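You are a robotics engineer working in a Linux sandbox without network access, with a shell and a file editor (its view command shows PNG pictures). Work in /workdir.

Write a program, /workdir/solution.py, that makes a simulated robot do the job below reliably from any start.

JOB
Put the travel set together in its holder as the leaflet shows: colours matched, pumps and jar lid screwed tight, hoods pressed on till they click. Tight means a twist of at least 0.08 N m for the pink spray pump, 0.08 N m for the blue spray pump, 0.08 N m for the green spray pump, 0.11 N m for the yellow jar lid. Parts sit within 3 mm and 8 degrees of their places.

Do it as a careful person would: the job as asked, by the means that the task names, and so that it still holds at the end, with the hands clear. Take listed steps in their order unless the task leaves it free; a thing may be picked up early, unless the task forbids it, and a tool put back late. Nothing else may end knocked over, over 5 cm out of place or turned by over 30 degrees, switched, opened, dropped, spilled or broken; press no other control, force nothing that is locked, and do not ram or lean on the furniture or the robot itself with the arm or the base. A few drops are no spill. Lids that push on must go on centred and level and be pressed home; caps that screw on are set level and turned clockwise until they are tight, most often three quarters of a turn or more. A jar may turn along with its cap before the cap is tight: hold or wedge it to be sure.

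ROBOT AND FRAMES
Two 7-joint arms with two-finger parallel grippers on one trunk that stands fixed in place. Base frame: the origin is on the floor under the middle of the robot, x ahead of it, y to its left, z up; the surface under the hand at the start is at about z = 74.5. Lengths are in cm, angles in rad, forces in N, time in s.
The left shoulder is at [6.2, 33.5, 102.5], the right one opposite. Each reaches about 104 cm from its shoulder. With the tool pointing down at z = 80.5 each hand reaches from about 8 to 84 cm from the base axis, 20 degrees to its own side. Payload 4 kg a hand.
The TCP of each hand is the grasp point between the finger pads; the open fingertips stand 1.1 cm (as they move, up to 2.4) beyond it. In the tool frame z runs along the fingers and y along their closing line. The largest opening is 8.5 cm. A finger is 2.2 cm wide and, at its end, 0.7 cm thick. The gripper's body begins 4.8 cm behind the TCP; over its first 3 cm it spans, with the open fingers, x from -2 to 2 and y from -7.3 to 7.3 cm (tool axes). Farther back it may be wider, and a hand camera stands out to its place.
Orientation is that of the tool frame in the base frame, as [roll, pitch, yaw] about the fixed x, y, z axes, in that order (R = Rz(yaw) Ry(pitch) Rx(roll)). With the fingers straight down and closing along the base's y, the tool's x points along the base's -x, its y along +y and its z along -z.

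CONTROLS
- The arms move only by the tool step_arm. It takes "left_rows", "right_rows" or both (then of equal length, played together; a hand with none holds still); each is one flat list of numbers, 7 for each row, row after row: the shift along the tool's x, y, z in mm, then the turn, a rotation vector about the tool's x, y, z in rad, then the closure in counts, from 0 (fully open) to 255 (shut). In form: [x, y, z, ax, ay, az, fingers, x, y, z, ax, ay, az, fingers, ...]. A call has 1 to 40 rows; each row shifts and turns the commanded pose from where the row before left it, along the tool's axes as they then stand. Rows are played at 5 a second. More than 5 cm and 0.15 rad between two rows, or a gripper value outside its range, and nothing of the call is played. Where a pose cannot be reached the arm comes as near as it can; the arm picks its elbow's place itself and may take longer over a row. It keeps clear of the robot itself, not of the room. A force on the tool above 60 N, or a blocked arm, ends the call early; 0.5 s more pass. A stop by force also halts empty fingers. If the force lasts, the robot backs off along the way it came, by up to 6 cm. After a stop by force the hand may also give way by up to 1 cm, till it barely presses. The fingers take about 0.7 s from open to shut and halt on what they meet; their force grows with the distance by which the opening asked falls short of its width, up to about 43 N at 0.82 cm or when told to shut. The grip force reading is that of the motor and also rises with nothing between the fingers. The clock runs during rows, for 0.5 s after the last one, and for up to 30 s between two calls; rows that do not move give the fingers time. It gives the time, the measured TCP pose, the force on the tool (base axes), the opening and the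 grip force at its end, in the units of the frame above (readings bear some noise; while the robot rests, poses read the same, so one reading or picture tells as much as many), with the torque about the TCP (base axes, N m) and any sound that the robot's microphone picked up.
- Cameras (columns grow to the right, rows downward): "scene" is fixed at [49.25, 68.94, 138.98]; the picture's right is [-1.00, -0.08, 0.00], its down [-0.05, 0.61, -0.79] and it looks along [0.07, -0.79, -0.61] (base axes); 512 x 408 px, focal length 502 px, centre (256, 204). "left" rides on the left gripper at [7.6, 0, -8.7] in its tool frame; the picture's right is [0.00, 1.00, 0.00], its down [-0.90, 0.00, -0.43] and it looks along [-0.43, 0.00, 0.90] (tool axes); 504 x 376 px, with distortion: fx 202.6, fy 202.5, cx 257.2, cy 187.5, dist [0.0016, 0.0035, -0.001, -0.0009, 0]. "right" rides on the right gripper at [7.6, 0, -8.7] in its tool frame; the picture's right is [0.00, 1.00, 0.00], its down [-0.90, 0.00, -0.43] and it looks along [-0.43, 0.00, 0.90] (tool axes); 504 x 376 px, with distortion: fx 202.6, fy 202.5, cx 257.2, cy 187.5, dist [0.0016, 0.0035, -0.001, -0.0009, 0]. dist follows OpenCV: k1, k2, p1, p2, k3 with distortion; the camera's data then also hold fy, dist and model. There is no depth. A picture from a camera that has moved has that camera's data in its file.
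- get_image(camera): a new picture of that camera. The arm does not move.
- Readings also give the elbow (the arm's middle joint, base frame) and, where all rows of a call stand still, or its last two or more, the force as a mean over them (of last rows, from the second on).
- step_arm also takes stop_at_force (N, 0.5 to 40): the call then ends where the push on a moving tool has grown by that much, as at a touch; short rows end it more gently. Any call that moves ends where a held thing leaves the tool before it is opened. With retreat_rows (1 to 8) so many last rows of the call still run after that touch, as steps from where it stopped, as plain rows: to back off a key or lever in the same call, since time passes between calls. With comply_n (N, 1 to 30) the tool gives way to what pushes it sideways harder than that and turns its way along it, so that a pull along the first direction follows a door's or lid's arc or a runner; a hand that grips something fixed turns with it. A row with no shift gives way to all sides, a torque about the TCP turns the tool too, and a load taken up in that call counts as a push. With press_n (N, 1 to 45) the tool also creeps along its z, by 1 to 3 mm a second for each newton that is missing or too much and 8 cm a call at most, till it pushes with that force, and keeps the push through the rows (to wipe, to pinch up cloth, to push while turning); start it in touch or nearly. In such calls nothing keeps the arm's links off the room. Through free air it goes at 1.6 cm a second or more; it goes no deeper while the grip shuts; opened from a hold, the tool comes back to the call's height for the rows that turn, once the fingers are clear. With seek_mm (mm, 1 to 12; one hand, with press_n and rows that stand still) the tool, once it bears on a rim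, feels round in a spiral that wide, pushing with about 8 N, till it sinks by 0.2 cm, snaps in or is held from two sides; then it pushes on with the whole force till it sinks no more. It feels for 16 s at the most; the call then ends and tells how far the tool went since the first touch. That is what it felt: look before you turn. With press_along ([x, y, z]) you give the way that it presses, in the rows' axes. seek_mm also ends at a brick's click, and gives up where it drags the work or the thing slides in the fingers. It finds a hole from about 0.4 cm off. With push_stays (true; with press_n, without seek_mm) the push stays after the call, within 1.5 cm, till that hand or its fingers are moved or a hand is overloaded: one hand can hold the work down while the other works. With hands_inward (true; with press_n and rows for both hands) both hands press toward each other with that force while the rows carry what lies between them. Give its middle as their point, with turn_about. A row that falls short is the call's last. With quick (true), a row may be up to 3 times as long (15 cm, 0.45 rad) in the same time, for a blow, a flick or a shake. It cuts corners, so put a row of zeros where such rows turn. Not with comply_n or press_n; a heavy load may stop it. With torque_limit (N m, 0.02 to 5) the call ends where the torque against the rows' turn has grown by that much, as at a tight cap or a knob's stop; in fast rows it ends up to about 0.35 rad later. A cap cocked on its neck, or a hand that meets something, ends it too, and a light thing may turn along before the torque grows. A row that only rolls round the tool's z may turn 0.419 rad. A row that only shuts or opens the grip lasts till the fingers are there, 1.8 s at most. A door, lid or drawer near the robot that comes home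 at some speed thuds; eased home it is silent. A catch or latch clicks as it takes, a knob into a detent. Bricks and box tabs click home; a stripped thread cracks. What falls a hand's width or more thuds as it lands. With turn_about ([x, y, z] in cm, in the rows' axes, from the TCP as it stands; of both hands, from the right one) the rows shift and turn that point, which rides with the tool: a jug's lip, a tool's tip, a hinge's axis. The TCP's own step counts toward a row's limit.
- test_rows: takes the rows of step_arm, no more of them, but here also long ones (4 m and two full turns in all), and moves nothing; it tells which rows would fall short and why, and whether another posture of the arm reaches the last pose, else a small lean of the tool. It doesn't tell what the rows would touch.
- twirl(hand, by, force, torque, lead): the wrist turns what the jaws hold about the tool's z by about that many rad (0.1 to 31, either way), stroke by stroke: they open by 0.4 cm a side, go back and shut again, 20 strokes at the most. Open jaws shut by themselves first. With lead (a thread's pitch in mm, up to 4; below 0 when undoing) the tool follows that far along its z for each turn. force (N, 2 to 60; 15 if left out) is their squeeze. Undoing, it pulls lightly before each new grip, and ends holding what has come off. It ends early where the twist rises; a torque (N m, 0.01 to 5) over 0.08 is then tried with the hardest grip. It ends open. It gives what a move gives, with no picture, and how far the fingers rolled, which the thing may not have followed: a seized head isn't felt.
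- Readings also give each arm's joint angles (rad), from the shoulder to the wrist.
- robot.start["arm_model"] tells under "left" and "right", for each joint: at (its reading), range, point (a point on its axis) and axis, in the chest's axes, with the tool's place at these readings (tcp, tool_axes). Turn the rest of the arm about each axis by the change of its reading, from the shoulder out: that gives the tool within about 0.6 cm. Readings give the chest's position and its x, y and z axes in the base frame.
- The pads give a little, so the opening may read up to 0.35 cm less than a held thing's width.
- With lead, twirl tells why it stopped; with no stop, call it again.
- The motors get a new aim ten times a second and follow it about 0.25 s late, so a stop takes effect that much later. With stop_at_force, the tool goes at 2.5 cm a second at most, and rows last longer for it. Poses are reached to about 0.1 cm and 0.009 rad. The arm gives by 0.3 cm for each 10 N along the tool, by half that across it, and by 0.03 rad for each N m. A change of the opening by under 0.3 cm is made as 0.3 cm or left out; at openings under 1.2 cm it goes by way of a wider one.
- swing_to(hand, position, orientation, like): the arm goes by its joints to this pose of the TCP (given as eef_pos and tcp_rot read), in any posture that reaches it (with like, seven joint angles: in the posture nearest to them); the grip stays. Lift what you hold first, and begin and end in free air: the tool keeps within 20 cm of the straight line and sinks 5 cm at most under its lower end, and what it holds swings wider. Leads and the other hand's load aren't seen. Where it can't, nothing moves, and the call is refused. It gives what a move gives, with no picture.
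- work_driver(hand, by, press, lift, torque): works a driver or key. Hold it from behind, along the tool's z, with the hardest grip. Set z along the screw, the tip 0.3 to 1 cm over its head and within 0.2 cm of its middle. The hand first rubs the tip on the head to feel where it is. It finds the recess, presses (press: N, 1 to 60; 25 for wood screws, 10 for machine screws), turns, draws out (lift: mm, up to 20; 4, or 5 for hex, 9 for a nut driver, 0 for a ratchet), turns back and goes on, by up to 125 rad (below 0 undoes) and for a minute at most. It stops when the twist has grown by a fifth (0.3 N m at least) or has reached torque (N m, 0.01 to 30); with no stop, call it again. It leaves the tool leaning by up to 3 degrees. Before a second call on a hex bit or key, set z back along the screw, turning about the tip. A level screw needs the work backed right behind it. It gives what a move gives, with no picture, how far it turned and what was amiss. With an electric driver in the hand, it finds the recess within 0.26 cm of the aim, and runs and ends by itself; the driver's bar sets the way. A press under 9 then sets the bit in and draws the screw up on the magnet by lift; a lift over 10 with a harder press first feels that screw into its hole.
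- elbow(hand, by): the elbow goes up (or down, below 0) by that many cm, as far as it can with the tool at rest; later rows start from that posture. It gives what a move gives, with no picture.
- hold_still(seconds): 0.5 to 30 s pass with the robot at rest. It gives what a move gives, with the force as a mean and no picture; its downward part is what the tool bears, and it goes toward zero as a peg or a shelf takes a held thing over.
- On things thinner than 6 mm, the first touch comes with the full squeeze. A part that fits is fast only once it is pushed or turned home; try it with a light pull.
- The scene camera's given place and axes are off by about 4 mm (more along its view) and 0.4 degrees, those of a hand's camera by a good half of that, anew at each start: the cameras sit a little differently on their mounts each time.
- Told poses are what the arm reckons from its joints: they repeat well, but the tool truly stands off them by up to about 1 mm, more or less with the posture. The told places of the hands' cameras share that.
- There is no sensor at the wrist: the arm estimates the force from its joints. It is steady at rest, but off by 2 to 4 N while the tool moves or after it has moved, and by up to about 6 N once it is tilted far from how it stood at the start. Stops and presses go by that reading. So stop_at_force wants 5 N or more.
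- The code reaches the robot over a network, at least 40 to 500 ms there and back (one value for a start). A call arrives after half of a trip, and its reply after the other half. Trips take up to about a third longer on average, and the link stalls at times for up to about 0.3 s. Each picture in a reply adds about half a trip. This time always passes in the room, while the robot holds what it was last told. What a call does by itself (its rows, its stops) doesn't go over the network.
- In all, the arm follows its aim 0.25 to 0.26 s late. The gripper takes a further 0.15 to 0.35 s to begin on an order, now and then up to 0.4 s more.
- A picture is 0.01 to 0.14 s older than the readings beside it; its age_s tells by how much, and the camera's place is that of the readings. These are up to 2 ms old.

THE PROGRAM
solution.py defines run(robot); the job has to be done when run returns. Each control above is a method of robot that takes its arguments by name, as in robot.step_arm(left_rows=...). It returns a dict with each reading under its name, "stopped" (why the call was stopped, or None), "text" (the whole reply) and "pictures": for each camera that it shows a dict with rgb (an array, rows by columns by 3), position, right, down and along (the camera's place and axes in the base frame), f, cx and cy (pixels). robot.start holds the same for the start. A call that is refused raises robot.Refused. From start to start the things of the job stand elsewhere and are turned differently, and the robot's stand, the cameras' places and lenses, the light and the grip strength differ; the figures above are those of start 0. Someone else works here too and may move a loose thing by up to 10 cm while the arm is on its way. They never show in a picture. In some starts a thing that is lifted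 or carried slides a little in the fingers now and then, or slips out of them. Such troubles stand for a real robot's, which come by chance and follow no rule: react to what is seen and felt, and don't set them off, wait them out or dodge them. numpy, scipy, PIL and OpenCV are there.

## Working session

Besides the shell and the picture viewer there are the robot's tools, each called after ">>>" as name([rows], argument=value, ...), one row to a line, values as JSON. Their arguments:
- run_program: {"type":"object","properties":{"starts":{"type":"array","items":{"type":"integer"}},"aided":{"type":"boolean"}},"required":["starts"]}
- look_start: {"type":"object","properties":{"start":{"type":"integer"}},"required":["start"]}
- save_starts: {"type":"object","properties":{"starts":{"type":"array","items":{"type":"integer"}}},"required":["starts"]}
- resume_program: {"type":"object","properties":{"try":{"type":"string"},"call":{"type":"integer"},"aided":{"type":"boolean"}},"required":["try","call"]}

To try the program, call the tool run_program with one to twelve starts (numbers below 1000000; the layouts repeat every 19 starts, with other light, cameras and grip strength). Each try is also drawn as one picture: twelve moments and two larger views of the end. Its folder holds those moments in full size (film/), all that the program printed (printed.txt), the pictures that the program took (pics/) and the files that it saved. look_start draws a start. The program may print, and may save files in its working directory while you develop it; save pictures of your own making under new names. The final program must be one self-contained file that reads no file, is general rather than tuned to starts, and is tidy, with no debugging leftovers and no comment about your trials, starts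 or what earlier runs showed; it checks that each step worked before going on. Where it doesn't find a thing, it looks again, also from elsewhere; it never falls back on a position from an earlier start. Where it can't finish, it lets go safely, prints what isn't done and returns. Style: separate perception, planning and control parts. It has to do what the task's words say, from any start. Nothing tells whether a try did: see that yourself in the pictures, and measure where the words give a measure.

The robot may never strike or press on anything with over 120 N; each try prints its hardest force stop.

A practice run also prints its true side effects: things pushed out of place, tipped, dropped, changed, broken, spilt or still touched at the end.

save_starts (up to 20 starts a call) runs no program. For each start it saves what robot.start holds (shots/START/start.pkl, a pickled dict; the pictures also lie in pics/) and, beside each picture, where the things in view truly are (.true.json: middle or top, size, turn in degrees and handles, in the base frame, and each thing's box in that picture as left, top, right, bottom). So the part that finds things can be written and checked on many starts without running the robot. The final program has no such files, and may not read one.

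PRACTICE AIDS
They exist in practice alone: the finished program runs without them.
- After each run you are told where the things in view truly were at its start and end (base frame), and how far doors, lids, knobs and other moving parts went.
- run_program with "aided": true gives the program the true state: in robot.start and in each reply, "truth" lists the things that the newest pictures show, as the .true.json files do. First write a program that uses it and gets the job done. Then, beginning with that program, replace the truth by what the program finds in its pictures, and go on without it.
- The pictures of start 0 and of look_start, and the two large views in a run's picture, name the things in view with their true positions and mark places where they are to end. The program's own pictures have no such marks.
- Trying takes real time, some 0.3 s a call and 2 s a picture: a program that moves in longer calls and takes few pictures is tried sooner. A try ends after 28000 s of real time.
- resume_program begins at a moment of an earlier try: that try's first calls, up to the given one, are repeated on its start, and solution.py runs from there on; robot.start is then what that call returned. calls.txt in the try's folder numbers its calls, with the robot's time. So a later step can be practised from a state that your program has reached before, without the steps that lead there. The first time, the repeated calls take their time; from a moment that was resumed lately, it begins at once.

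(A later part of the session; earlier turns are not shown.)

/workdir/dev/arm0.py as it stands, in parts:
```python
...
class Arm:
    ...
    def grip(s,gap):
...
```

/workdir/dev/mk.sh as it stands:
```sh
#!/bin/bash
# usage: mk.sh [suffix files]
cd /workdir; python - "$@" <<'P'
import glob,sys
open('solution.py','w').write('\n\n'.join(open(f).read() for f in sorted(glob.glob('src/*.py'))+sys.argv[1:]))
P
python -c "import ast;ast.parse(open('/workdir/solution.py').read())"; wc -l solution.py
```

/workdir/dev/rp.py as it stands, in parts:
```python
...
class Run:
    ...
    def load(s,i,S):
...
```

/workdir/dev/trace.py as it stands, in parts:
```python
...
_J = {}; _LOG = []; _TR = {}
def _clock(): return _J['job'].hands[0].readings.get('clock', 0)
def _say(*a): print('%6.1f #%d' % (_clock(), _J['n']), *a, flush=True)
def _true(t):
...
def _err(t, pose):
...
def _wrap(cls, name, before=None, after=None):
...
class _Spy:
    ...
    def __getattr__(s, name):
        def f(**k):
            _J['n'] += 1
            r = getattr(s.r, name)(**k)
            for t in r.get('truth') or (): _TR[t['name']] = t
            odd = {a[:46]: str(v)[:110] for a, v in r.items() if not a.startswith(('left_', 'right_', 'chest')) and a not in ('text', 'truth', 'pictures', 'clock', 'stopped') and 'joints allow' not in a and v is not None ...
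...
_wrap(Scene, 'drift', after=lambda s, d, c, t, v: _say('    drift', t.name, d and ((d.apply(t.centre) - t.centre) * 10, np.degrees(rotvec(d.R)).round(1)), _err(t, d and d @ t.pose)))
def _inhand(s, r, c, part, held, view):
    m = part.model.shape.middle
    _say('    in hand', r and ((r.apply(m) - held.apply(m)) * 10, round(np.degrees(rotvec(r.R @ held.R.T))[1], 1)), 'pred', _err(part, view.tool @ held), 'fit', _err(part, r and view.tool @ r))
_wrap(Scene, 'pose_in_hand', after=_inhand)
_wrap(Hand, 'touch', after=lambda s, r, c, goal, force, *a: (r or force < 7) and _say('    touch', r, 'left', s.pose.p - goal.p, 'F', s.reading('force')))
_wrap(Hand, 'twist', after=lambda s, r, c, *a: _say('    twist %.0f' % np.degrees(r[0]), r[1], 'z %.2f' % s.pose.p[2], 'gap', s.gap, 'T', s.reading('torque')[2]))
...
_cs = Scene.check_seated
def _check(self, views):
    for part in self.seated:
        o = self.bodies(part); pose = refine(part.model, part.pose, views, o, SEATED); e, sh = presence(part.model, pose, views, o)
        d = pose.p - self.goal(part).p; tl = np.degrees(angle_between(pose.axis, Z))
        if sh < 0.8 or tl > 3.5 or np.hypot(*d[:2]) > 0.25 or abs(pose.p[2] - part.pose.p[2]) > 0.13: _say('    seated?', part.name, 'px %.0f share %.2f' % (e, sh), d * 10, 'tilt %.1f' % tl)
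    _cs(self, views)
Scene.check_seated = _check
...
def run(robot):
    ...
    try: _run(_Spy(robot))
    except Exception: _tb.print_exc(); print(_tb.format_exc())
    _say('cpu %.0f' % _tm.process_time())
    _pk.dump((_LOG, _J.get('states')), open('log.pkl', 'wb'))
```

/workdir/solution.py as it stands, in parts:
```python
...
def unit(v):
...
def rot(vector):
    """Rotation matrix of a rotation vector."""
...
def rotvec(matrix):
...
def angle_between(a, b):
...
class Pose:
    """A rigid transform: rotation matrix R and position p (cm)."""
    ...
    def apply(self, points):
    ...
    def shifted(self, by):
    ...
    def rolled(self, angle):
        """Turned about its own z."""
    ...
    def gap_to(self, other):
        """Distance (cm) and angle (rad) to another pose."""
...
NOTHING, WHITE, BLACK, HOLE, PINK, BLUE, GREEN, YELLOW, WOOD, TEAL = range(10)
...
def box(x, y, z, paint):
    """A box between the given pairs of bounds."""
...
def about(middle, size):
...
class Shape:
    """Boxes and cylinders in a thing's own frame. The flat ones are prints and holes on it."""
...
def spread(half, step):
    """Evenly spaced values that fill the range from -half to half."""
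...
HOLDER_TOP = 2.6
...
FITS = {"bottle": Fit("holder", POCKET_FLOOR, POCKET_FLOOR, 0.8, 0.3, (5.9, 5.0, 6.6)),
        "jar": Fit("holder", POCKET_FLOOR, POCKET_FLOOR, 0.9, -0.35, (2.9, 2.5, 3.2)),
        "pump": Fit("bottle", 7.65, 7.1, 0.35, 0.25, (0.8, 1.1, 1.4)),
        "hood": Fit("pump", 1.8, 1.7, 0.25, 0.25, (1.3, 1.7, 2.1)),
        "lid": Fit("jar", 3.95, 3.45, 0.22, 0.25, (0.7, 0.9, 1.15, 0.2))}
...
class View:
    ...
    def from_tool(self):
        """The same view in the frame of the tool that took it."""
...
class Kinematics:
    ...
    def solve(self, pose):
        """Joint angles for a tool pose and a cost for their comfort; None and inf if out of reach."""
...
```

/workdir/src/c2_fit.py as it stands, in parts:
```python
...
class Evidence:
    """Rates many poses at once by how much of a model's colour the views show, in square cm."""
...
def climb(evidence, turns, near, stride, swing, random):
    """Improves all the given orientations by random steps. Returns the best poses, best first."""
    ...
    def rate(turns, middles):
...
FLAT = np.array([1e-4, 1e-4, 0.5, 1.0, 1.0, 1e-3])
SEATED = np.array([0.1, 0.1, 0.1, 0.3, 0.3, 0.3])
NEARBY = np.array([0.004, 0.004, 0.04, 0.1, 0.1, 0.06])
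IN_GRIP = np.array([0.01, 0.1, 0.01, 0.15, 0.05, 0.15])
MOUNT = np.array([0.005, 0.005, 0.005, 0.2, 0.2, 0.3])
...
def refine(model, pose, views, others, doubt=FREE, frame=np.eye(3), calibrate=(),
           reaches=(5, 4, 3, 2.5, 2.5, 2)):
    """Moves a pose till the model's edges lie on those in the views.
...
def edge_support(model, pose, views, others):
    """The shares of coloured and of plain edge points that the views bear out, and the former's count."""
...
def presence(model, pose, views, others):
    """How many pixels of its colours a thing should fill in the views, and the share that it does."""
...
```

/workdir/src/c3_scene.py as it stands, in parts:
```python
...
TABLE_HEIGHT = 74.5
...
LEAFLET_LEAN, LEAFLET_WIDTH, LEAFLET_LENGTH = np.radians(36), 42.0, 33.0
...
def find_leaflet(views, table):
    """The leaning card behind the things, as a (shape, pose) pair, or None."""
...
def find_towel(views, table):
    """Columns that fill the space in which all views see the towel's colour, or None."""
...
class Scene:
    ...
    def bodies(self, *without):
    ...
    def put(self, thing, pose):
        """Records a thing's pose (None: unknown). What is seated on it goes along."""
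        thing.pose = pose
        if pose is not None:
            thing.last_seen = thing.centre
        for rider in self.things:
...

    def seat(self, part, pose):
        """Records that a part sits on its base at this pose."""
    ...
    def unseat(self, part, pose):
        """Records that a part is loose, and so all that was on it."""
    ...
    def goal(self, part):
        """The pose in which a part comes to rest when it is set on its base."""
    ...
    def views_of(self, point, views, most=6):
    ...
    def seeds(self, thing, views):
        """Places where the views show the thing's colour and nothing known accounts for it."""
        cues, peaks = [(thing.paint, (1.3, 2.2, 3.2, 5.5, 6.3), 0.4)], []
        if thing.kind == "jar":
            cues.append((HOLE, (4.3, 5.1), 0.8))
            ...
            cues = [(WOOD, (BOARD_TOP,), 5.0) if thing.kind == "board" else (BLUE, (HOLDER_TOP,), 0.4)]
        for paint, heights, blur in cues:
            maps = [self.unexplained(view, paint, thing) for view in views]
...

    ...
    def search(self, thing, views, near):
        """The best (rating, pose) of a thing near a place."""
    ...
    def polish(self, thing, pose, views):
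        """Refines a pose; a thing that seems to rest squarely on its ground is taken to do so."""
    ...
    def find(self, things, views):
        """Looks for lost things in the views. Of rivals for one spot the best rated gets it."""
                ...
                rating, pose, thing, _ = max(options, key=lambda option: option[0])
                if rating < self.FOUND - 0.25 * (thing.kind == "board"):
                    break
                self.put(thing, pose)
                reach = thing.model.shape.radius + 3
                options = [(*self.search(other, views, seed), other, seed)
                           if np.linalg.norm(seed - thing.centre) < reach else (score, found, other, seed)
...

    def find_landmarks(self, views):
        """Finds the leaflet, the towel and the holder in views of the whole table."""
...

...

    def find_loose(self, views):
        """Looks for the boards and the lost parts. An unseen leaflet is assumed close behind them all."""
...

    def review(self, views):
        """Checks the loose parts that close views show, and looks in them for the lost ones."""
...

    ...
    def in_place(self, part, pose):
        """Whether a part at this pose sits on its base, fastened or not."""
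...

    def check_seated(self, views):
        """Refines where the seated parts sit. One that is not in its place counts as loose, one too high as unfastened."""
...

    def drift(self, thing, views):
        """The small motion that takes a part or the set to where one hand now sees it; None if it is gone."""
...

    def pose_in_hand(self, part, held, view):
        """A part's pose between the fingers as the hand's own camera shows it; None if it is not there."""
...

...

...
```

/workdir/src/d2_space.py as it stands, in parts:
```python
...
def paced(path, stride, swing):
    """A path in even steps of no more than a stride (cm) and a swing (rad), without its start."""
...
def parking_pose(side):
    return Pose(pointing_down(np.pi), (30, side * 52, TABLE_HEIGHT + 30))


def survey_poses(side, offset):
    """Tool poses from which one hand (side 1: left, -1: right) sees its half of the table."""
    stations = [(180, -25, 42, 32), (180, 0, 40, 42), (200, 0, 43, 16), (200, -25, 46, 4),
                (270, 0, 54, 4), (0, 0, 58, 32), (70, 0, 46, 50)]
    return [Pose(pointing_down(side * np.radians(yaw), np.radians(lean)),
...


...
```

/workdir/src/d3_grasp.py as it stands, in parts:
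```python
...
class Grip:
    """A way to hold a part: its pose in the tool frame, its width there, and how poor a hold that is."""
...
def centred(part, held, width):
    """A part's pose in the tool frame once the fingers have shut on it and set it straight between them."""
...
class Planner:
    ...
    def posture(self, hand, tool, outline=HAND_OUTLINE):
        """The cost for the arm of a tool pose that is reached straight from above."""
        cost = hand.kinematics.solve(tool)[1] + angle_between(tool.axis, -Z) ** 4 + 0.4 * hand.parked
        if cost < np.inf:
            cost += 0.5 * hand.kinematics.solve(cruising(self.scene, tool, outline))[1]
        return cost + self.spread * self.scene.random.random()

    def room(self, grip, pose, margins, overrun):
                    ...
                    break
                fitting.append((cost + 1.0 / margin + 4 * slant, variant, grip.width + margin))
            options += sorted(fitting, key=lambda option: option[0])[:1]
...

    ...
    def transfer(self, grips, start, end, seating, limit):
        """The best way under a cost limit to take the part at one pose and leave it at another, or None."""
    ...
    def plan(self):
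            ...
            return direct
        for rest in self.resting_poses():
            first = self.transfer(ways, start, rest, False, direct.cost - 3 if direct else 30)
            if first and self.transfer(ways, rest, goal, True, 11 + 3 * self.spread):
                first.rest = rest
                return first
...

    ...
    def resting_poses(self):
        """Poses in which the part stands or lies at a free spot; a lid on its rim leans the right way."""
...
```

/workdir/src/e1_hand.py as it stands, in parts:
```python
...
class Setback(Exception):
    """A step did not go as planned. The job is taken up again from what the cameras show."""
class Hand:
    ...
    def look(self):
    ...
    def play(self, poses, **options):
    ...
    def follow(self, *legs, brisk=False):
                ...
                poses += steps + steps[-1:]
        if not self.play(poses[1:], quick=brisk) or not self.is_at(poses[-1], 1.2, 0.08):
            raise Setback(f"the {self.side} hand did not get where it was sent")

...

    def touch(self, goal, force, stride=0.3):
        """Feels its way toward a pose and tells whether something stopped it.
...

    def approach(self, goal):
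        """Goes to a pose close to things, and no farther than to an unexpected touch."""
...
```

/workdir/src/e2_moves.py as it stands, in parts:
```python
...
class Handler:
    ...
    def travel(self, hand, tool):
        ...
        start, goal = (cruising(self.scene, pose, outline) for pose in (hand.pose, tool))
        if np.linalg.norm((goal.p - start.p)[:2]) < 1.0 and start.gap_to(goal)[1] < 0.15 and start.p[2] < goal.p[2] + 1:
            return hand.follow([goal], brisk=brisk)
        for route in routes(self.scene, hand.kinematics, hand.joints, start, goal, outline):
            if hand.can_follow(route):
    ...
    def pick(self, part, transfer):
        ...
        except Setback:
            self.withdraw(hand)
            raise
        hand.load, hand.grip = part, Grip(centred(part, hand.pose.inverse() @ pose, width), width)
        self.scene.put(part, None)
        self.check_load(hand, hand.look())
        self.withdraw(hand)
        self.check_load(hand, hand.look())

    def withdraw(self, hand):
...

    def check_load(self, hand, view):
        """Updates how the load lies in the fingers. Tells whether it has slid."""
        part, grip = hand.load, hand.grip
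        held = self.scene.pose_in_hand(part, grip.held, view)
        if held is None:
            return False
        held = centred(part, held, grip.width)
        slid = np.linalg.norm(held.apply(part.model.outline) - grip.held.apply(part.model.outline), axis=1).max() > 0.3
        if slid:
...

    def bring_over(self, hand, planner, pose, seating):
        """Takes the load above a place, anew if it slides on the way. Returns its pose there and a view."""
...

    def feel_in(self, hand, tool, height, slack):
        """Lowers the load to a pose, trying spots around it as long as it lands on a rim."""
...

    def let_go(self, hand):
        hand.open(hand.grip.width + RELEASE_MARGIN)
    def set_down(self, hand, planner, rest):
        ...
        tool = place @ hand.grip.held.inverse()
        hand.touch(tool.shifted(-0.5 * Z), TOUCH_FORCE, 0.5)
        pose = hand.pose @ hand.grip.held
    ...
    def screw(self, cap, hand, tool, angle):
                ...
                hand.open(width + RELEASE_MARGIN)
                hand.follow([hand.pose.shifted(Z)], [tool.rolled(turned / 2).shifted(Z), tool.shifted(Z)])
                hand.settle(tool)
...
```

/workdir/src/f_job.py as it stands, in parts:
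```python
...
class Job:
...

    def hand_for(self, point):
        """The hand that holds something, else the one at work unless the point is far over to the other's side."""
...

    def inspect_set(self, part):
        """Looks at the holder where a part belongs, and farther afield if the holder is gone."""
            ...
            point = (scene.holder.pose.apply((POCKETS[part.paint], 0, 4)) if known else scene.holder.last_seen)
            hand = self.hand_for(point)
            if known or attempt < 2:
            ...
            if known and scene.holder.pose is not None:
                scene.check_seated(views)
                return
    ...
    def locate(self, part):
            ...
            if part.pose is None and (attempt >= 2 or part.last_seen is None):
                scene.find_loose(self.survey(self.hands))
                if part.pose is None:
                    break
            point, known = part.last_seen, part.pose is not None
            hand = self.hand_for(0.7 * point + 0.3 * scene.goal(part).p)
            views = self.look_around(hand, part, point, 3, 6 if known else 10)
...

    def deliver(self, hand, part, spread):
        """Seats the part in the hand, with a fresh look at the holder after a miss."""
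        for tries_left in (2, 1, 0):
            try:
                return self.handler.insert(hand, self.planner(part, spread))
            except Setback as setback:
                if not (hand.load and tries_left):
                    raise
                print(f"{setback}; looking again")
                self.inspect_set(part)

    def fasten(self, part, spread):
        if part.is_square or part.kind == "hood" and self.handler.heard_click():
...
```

View /workdir/tmp/a.png

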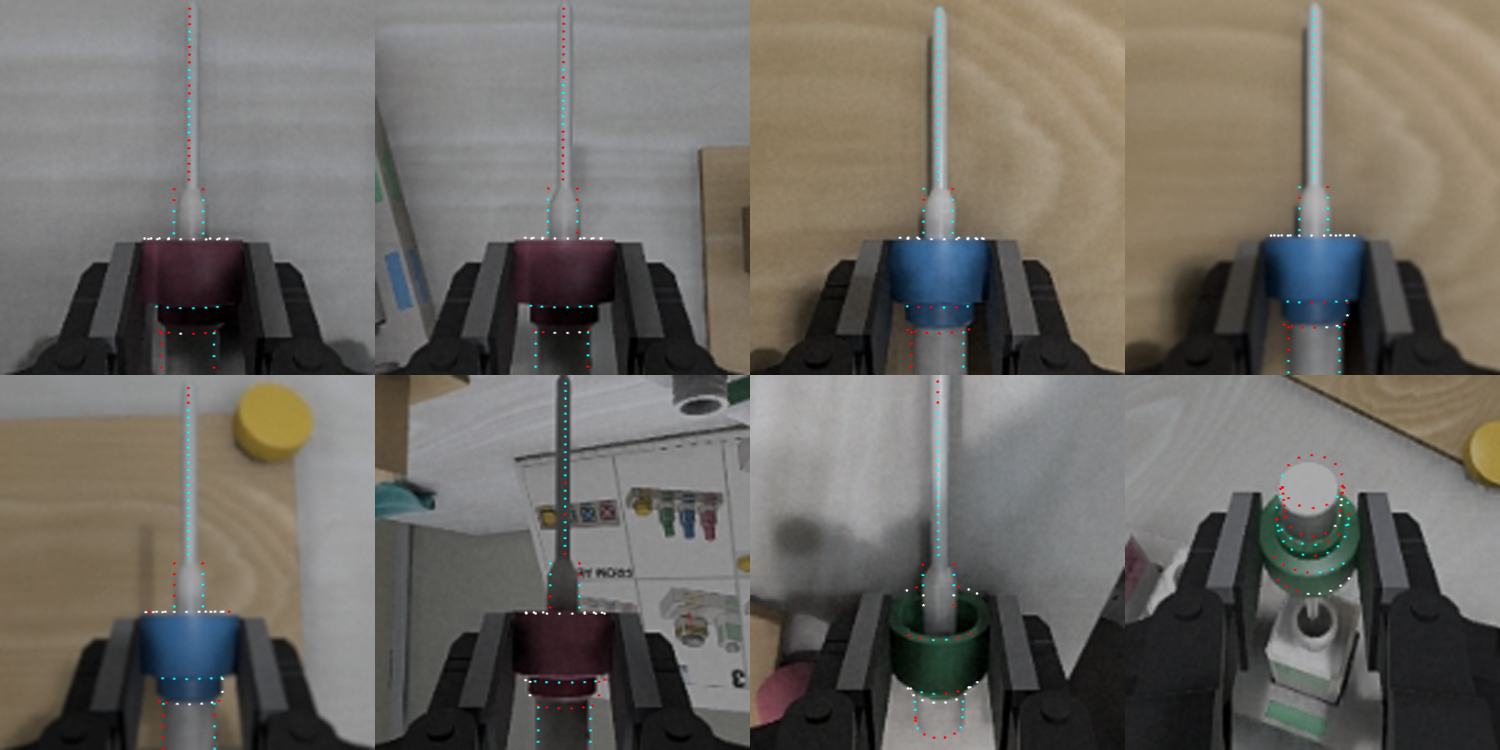

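```bash
cd /workdir && python - <<'E'
def sub(p,*pairs):
    s=open(p).read()
    for a,b in pairs:
        assert a in s,(p,a[:60]); s=s.replace(a,b)
    open(p,'w').write(s)
def cut(p,a,b,new):
    s=open(p).read(); i=s.index(a); j=s.index(b,i) if b else len(s); open(p,'w').write(s[:i]+new+s[j:])
P='src/c3_scene.py'
cut(P,"    def find_landmarks(self, views):","    def find_loose(",'''    def find_holder(self, views):
        """Finds the empty holder. The cameras are tuned on each candidate before it is judged."""
        options = [self.search(self.holder, views, seed) for seed in self.seeds(self.holder, views)]
        for _, pose in sorted((option for option in options if option[1]), key=lambda option: -option[0])[:2]:
            self.put(self.holder, pose)
            self.calibrate(views)
            if self.rate(self.holder, self.holder.pose, self.views_of(self.holder.centre, views)) > self.FOUND:
                return
            self.put(self.holder, None)
            for view in views:
                view.camera.correction = Pose()

    def calibrate(self, views):
        """Corrects the cameras' told poses so that their views of the holder agree."""
        cameras = list(dict.fromkeys(view.camera for view in views))
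        self.put(self.holder, refine(self.holder.model, self.holder.pose, views, self.bodies(self.holder), FLAT,
                                     calibrate=cameras, reaches=(6, 5, 4, 3, 3, 2.5, 2, 2)))

    def find_fixtures(self, views):
        """Looks for the leaflet, the towel and the boards, as far as they are not known."""
        self.leaflet = self.leaflet or find_leaflet(views, self.table)
        self.towel = self.towel or find_towel(views, self.table)
        self.find([thing for thing in self.things if thing.kind == "board"], views)

''')
cut(P,"    def find_loose(","    def review(",'''    def assume_leaflet(self):
        """Puts a wide card close behind all things, in case the leaflet was not made out."""
        foot = max(thing.last_seen[0] for thing in self.things if thing.last_seen is not None) + 8
        self.leaflet = self.leaflet or (Shape([box((0, 3), about(0, 120), (-2, LEAFLET_LENGTH), WHITE)]),
                                        Pose(rot(Y * LEAFLET_LEAN), (foot, 0, self.table)))

''')
cut(P,"    def check_seated(","    def drift(",'''    def check_seated(self, focus, views):
        """Checks the seated parts: closely the one that the views were taken for, the others for being there."""
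        for part in self.seated:
            if part.seat is None:
                continue
            fit, others = FITS[part.kind], self.bodies(part)
            pose = refine(part.model, part.pose, views, others, SEATED)
            expected, share = presence(part.model, pose, views, others)
            if expected > (100 if part is focus else 300) and share < 0.35:
                self.unseat(part, None)
            elif part is focus and not self.in_place(part, pose):
                self.unseat(part, pose)
            elif part is focus:
                home = self.goal(part).p[2] + fit.home_at - fit.set_at
                part.fastened &= part.is_square or pose.p[2] < home + 0.3
                place = np.append(pose.apply(part.model.anchor)[:2], home if part.fastened else pose.p[2])
                self.seat(part, Pose(rot(Z * pose.yaw), place))

''')
cut(P,"    def pose_in_hand(",None,'''    def slid_pose(self, part, held, view):
        """Where a part has slid to between the fingers, as the hand's own camera shows it; None if it has not.

        One view tells little about the distance, so the part is kept about as far from the camera as it was.
        """
        model, views = part.model, [view.from_tool()]
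        near = held.apply(model.anchor)
        ray = unit((near - views[0].pose.p) * (1, 0, 1))
        frame = np.column_stack([np.cross(Y, ray), Y, ray])

        def rated(pose):
            pose = refine(model, pose, views, [], IN_GRIP, frame)
            shift = (pose.apply(model.anchor) - near) @ frame
            return (sum(edge_support(model, pose, views, [])[:2]) + 2 * presence(model, pose, views, [])[1]
                    - 0.1 * abs(shift[0]) - 0.6 * abs(shift[2]) - 0.5 * held.gap_to(pose)[1]), pose

        rating, pose = rated(held)
        if rating < 2.7:
            turns = np.array([rot(Y * angle) @ held.R for angle in spread(1.6, 0.03)])
            evidence = Evidence(model, views, [], near, model.shape.radius + 3)
            found = climb(evidence, turns, near, 0.6 * frame[:, 0], 0.15 * Y, self.random)
            rating, pose = max([(rating + 0.2, pose)] + [rated(pose) for pose in found[:40:10]],
                               key=lambda option: option[0])
        slid = abs((pose.apply(model.anchor) - near) @ frame[:, 0]) > 0.17 or held.gap_to(pose)[1] > 0.08
        return pose if slid and rating > 1.5 else None
''')
sub(P,('''                if rating < self.FOUND - 0.25 * (thing.kind == "board"):
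                    break
''','''                if rating < self.FOUND - 0.25 * (thing.kind == "board"):
                    if rating > 0.4 and thing.last_seen is None:
                        thing.last_seen = pose.apply(thing.model.anchor)
                    break
'''),
("        if pose is not None:\n            rating, pose = self.polish(whole","        if pose is not None and views:\n            rating, pose = self.polish(whole"),
('''        cues, peaks = [(thing.paint, (1.3, 2.2, 3.2, 5.5, 6.3), 0.4)], []
''','''        cues, peaks = [(thing.paint, (1.3, 2.2, 3.2, 5.5, 6.3), 0.4)], []
'''),
("        for paint, heights, blur in cues:","        for paint, heights, blur in cues if views else ():"))
sub('src/c2_fit.py',("IN_GRIP = np.array([0.01, 0.1, 0.01, 0.15, 0.05, 0.15])","IN_GRIP = np.array([0.01, 0.1, 0.01, 0.3, 0.05, 0.03])"))
sub('src/d2_space.py',("(30, side * 52, TABLE_HEIGHT + 30)","(41, side * 56, TABLE_HEIGHT + 25)"),
("[(180, -25, 42, 32), (180, 0, 40, 42), (200, 0, 43, 16), (200, -25, 46, 4),\n                (270, 0, 54, 4), (0, 0, 58, 32), (70, 0, 46, 50)]",
 "[(70, 0, 48, 50), (0, 0, 58, 32), (270, 0, 54, 4), (200, -25, 50, 2),\n                (200, 0, 47, 15), (180, -20, 57, 28), (180, 0, 49, 44)]"))
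sub('src/d3_grasp.py',('''        cost = hand.kinematics.solve(tool)[1] + angle_between(tool.axis, -Z) ** 4 + 0.4 * hand.parked
        if cost < np.inf:
''','''        across = -hand.kinematics.outward * tool.p[1]
        cost = hand.kinematics.solve(tool)[1] if across < 28 else np.inf
        if cost < np.inf:
            cost += angle_between(tool.axis, -Z) ** 4 + 0.4 * hand.parked + 0.15 * max(across - 14, 0)
'''),
("fitting.append((cost + 1.0 / margin + 4 * slant, variant","fitting.append((cost + 1.0 / margin + 4 * slant + 1.2 * max(-tool.R[2, 0], 0), variant"),
('''        for rest in self.resting_poses():
            first = self.transfer(ways, start, rest, False, direct.cost - 3 if direct else 30)
            if first and self.transfer(ways, rest, goal, True, 11 + 3 * self.spread):
''','''        for limit, rest in itertools.product((11,) if direct else (11, 20), list(self.resting_poses())):
            first = self.transfer(ways, start, rest, False, direct.cost - 3 if direct else 30)
            if first and self.transfer(ways, rest, goal, True, limit + 3 * self.spread):
'''))
P='src/e1_hand.py'
sub(P,('''        if not self.play(poses[1:], quick=brisk) or not self.is_at(poses[-1], 1.2, 0.08):
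''','''        through = self.play(poses[1:], quick=brisk)
        if through and not self.is_at(poses[-1], 1.2, 0.08) and self.is_at(poses[-1], 3.0, 0.14):
            through = self.play(poses[-1:] * 2)
        if not through or not self.is_at(poses[-1], 1.2, 0.08):
'''))
cut(P,"    def touch(","    def approach(",'''    def touch(self, goal, force, stride=0.2, expected=np.inf):
        """Feels its way down to a pose and tells whether something stopped it.

        The force reading is rough, so a stop counts only at an expected height or twice at the same one.
        """
        for _ in range(8):
            if self.play(paced([self.pose, goal], stride, 0.05), stop_at_force=force):
                return False
            if abs(self.pose.p[2] - expected) < 0.12:
                break
            expected = self.pose.p[2]
        return True

''')
P='src/e2_moves.py'
sub(P,('''        if np.linalg.norm((goal.p - start.p)[:2]) < 1.0 and start.gap_to(goal)[1] < 0.15 and start.p[2] < goal.p[2] + 1:
            return hand.follow([goal], brisk=brisk)
''',''),
('''        self.check_load(hand, hand.look())
        self.withdraw(hand)
        self.check_load(hand, hand.look())
''','''        self.withdraw(hand)
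        self.check_load(hand, hand.look())
'''),
("[tool.rolled(turned / 2).shifted(Z), tool.shifted(Z)])","[tool.rolled(turned / 2).shifted(Z), tool.shifted(Z)], brisk=True)"),
("hand.touch(tool.shifted(-0.5 * Z), TOUCH_FORCE, 0.5)","hand.approach(tool.shifted(1.5 * Z))\n        hand.touch(tool.shifted(-1.2 * Z), TOUCH_FORCE)"))
cut(P,"    def check_load(","    def bring_over(",'''    def check_load(self, hand, view):
        """Updates how the load lies in the fingers. Tells whether it has slid."""
        held = self.scene.slid_pose(hand.load, hand.grip.held, view)
        if held is not None:
            hand.grip = Grip(centred(hand.load, held, hand.grip.width), hand.grip.width)
        return held is not None

''')
cut(P,"    def feel_in(","    def let_go(",'''    def feel_in(self, hand, tool, clearance, slack):
        """Lowers the load to a pose, trying spots around it as long as it lands on a rim."""
        spots, rim = list(FEELING_SPOTS), np.inf
        hand.settle(tool.shifted(Z * clearance))
        while hand.touch(tool.shifted(spots[0] - 0.7 * Z), TOUCH_FORCE, expected=rim):
            if hand.pose.p[2] < tool.p[2] + slack:
                return
            past_one_rim = hand.pose.p[2] < rim - 1.2 < np.inf
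            spots, rim = list(FEELING_SPOTS) if past_one_rim else spots[1:], hand.pose.p[2]
            if not spots:
                break
            hand.follow([hand.pose.shifted(0.3 * Z)], [tool.shifted(spots[0] + Z * (rim + 0.3 - tool.p[2]))])
        raise Setback(f"the {hand.load.name} did not go in")

''')
P='src/f_job.py'
cut(P,"    def hand_for(","    def inspect_set(",'''    def hand_for(self, point, leeway):
        """The hand that holds something, else the one at work unless the point is too far over to the other's side."""
        return max(self.hands, key=lambda hand: hand.kinematics.outward * point[1] / 2
                   + leeway * (not hand.parked) + 1000 * bool(hand.load))

    def take_stock(self):
        """Finds all things, and tunes the cameras on the holder."""
        scene, views = self.scene, []
        for hand in sorted(self.hands, key=lambda hand: -hand.kinematics.outward * hand.pose.p[1]):
            self.handler.park(hand)
        while scene.holder.pose is None:
            if self.surveys == 3:
                raise Setback("the holder is nowhere to be seen")
            views = self.survey(self.hands)
            scene.find_holder(views)
        scene.find_fixtures(views)
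        middle = scene.holder.pose.apply(Z * HOLDER_TOP)
        close = [view for hand in self.hands[::-1] for view in self.look_around(hand, scene.holder, middle, 4, 3)]
        if scene.drift(scene.holder, close) is not None:
            scene.calibrate(close + views)
        scene.find(scene.parts, views)
        scene.assume_leaflet()

''')
sub(P,("hand = self.hand_for(point)","hand = self.hand_for(point, 14)"),("0.3 * scene.goal(part).p)","0.3 * scene.goal(part).p, 3)"),
("scene.check_seated(views)","scene.check_seated(part, views)"),
("scene.find_loose(self.survey(self.hands))\n                if part.pose is None:","scene.find(scene.parts, self.survey(self.hands))\n                if part.pose is None and (attempt >= 2 or part.last_seen is None):"))
cut(P,"    def deliver(","    def fasten(",'''    def deliver(self, hand, part, spread):
        """Seats the part in the hand, after a fresh look at the holder if that turns out to have moved."""
        try:
            self.handler.insert(hand, self.planner(part, spread))
        except Setback:
            if self.scene.holder.pose is not None or not hand.load:
                raise
            self.inspect_set(part)
            self.handler.insert(hand, self.planner(part, spread))

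''')
P='dev/trace.py'
cut(P,"def _inhand(","_wrap(Hand, 'touch'",'''def _inhand(s, r, c, part, held, view):
    m = part.model.shape.middle
    _say('    in hand', r and ('SLID', (r.apply(m) - held.apply(m)) * 10, round(np.degrees(rotvec(r.R @ held.R.T))[1], 1)), 'pred', _err(part, view.tool @ held), 'fit', _err(part, r and view.tool @ r))
_wrap(Scene, 'slid_pose', after=_inhand)
''')
sub(P,("lambda s, r, c, goal, force, *a:","lambda s, r, c, goal, force, *a, **k:"),("def _check(self, views):\n    for part in self.seated:","def _check(self, focus, views):\n    for part in self.seated:"),("_cs(self, views)","_cs(self, focus, views)"),
("if sh < 0.8 or tl > 3.5 or np.hypot(*d[:2]) > 0.25 or abs(pose.p[2] - part.pose.p[2]) > 0.13:","if part is focus or sh < 0.55 and e > 100:"),
("            _J['n'] += 1\n","            _J['n'] += 1\n            if 'job' in _J and _clock() > 2400: raise TimeoutError('dev cutoff')\n"),
("    except Exception: _tb.print_exc(); print(_tb.format_exc())","    except TimeoutError: print('DEV CUTOFF')\n    except Exception: print(_tb.format_exc()[-1500:])"),
("    _say('cpu %.0f' % _tm.process_time())\n","    _say('cpu %.0f' % _tm.process_time())\n"),
("def _say(*a): print('%6.1f #%d' % (_clock(), _J['n']), *a, flush=True)","_F = open('trace.txt', 'w')\n_print = print\ndef print(*a): _print(*a, file=_F, flush=True); _print(str(a[0])[:160])\ndef _say(*a): _print('%6.1f #%d' % (_clock(), _J['n']), *a, file=_F, flush=True)"))
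E
dev/mk.sh dev/trace.py && cd /tmp && python -c "
import runpy; runpy.run_path('/workdir/solution.py')"
```

```text
2237 solution.py
```

```bash
cd /workdir && ls && wc -l src/*.py dev/*.py solution.py && cat dev/mk.sh && ls runs | tail
```

```text
dev
pics
runs
shots
solution.py
src
start0
tmp
    89 src/a_common.py
   227 src/b_shapes.py
   133 src/c1_view.py
   268 src/c2_fit.py
   454 src/c3_scene.py
    83 src/d1_kin.py
   133 src/d2_space.py
   219 src/d3_grasp.py
   151 src/e1_hand.py
   194 src/e2_moves.py
   180 src/f_job.py
    79 dev/arm0.py
    51 dev/base.py
    20 dev/cam.py
    36 dev/collect.py
     8 dev/data.py
    33 dev/dims.py
    21 dev/e1.py
    30 dev/e2.py
    45 dev/e3.py
    26 dev/e4.py
    13 dev/e5.py
    27 dev/e6.py
    27 dev/e7.py
    45 dev/loc.py
    29 dev/ov.py
    33 dev/pl.py
    39 dev/rp.py
    26 dev/sc.py
     9 dev/show.py
    84 dev/trace.py
    17 dev/view.py
  2237 solution.py
  5066 total
#!/bin/bash
# usage: mk.sh [suffix files]
cd /workdir; python - "$@" <<'P'
import glob,sys
open('solution.py','w').write('\n\n'.join(open(f).read() for f in sorted(glob.glob('src/*.py'))+sys.argv[1:]))
P
python -c "import ast;ast.parse(open('/workdir/solution.py').read())"; wc -l solution.py
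016_start10
016_start13
016_start17
016_start2
016_start4
016_start7
016_start8
016_start9
017_start0
017_start3
```

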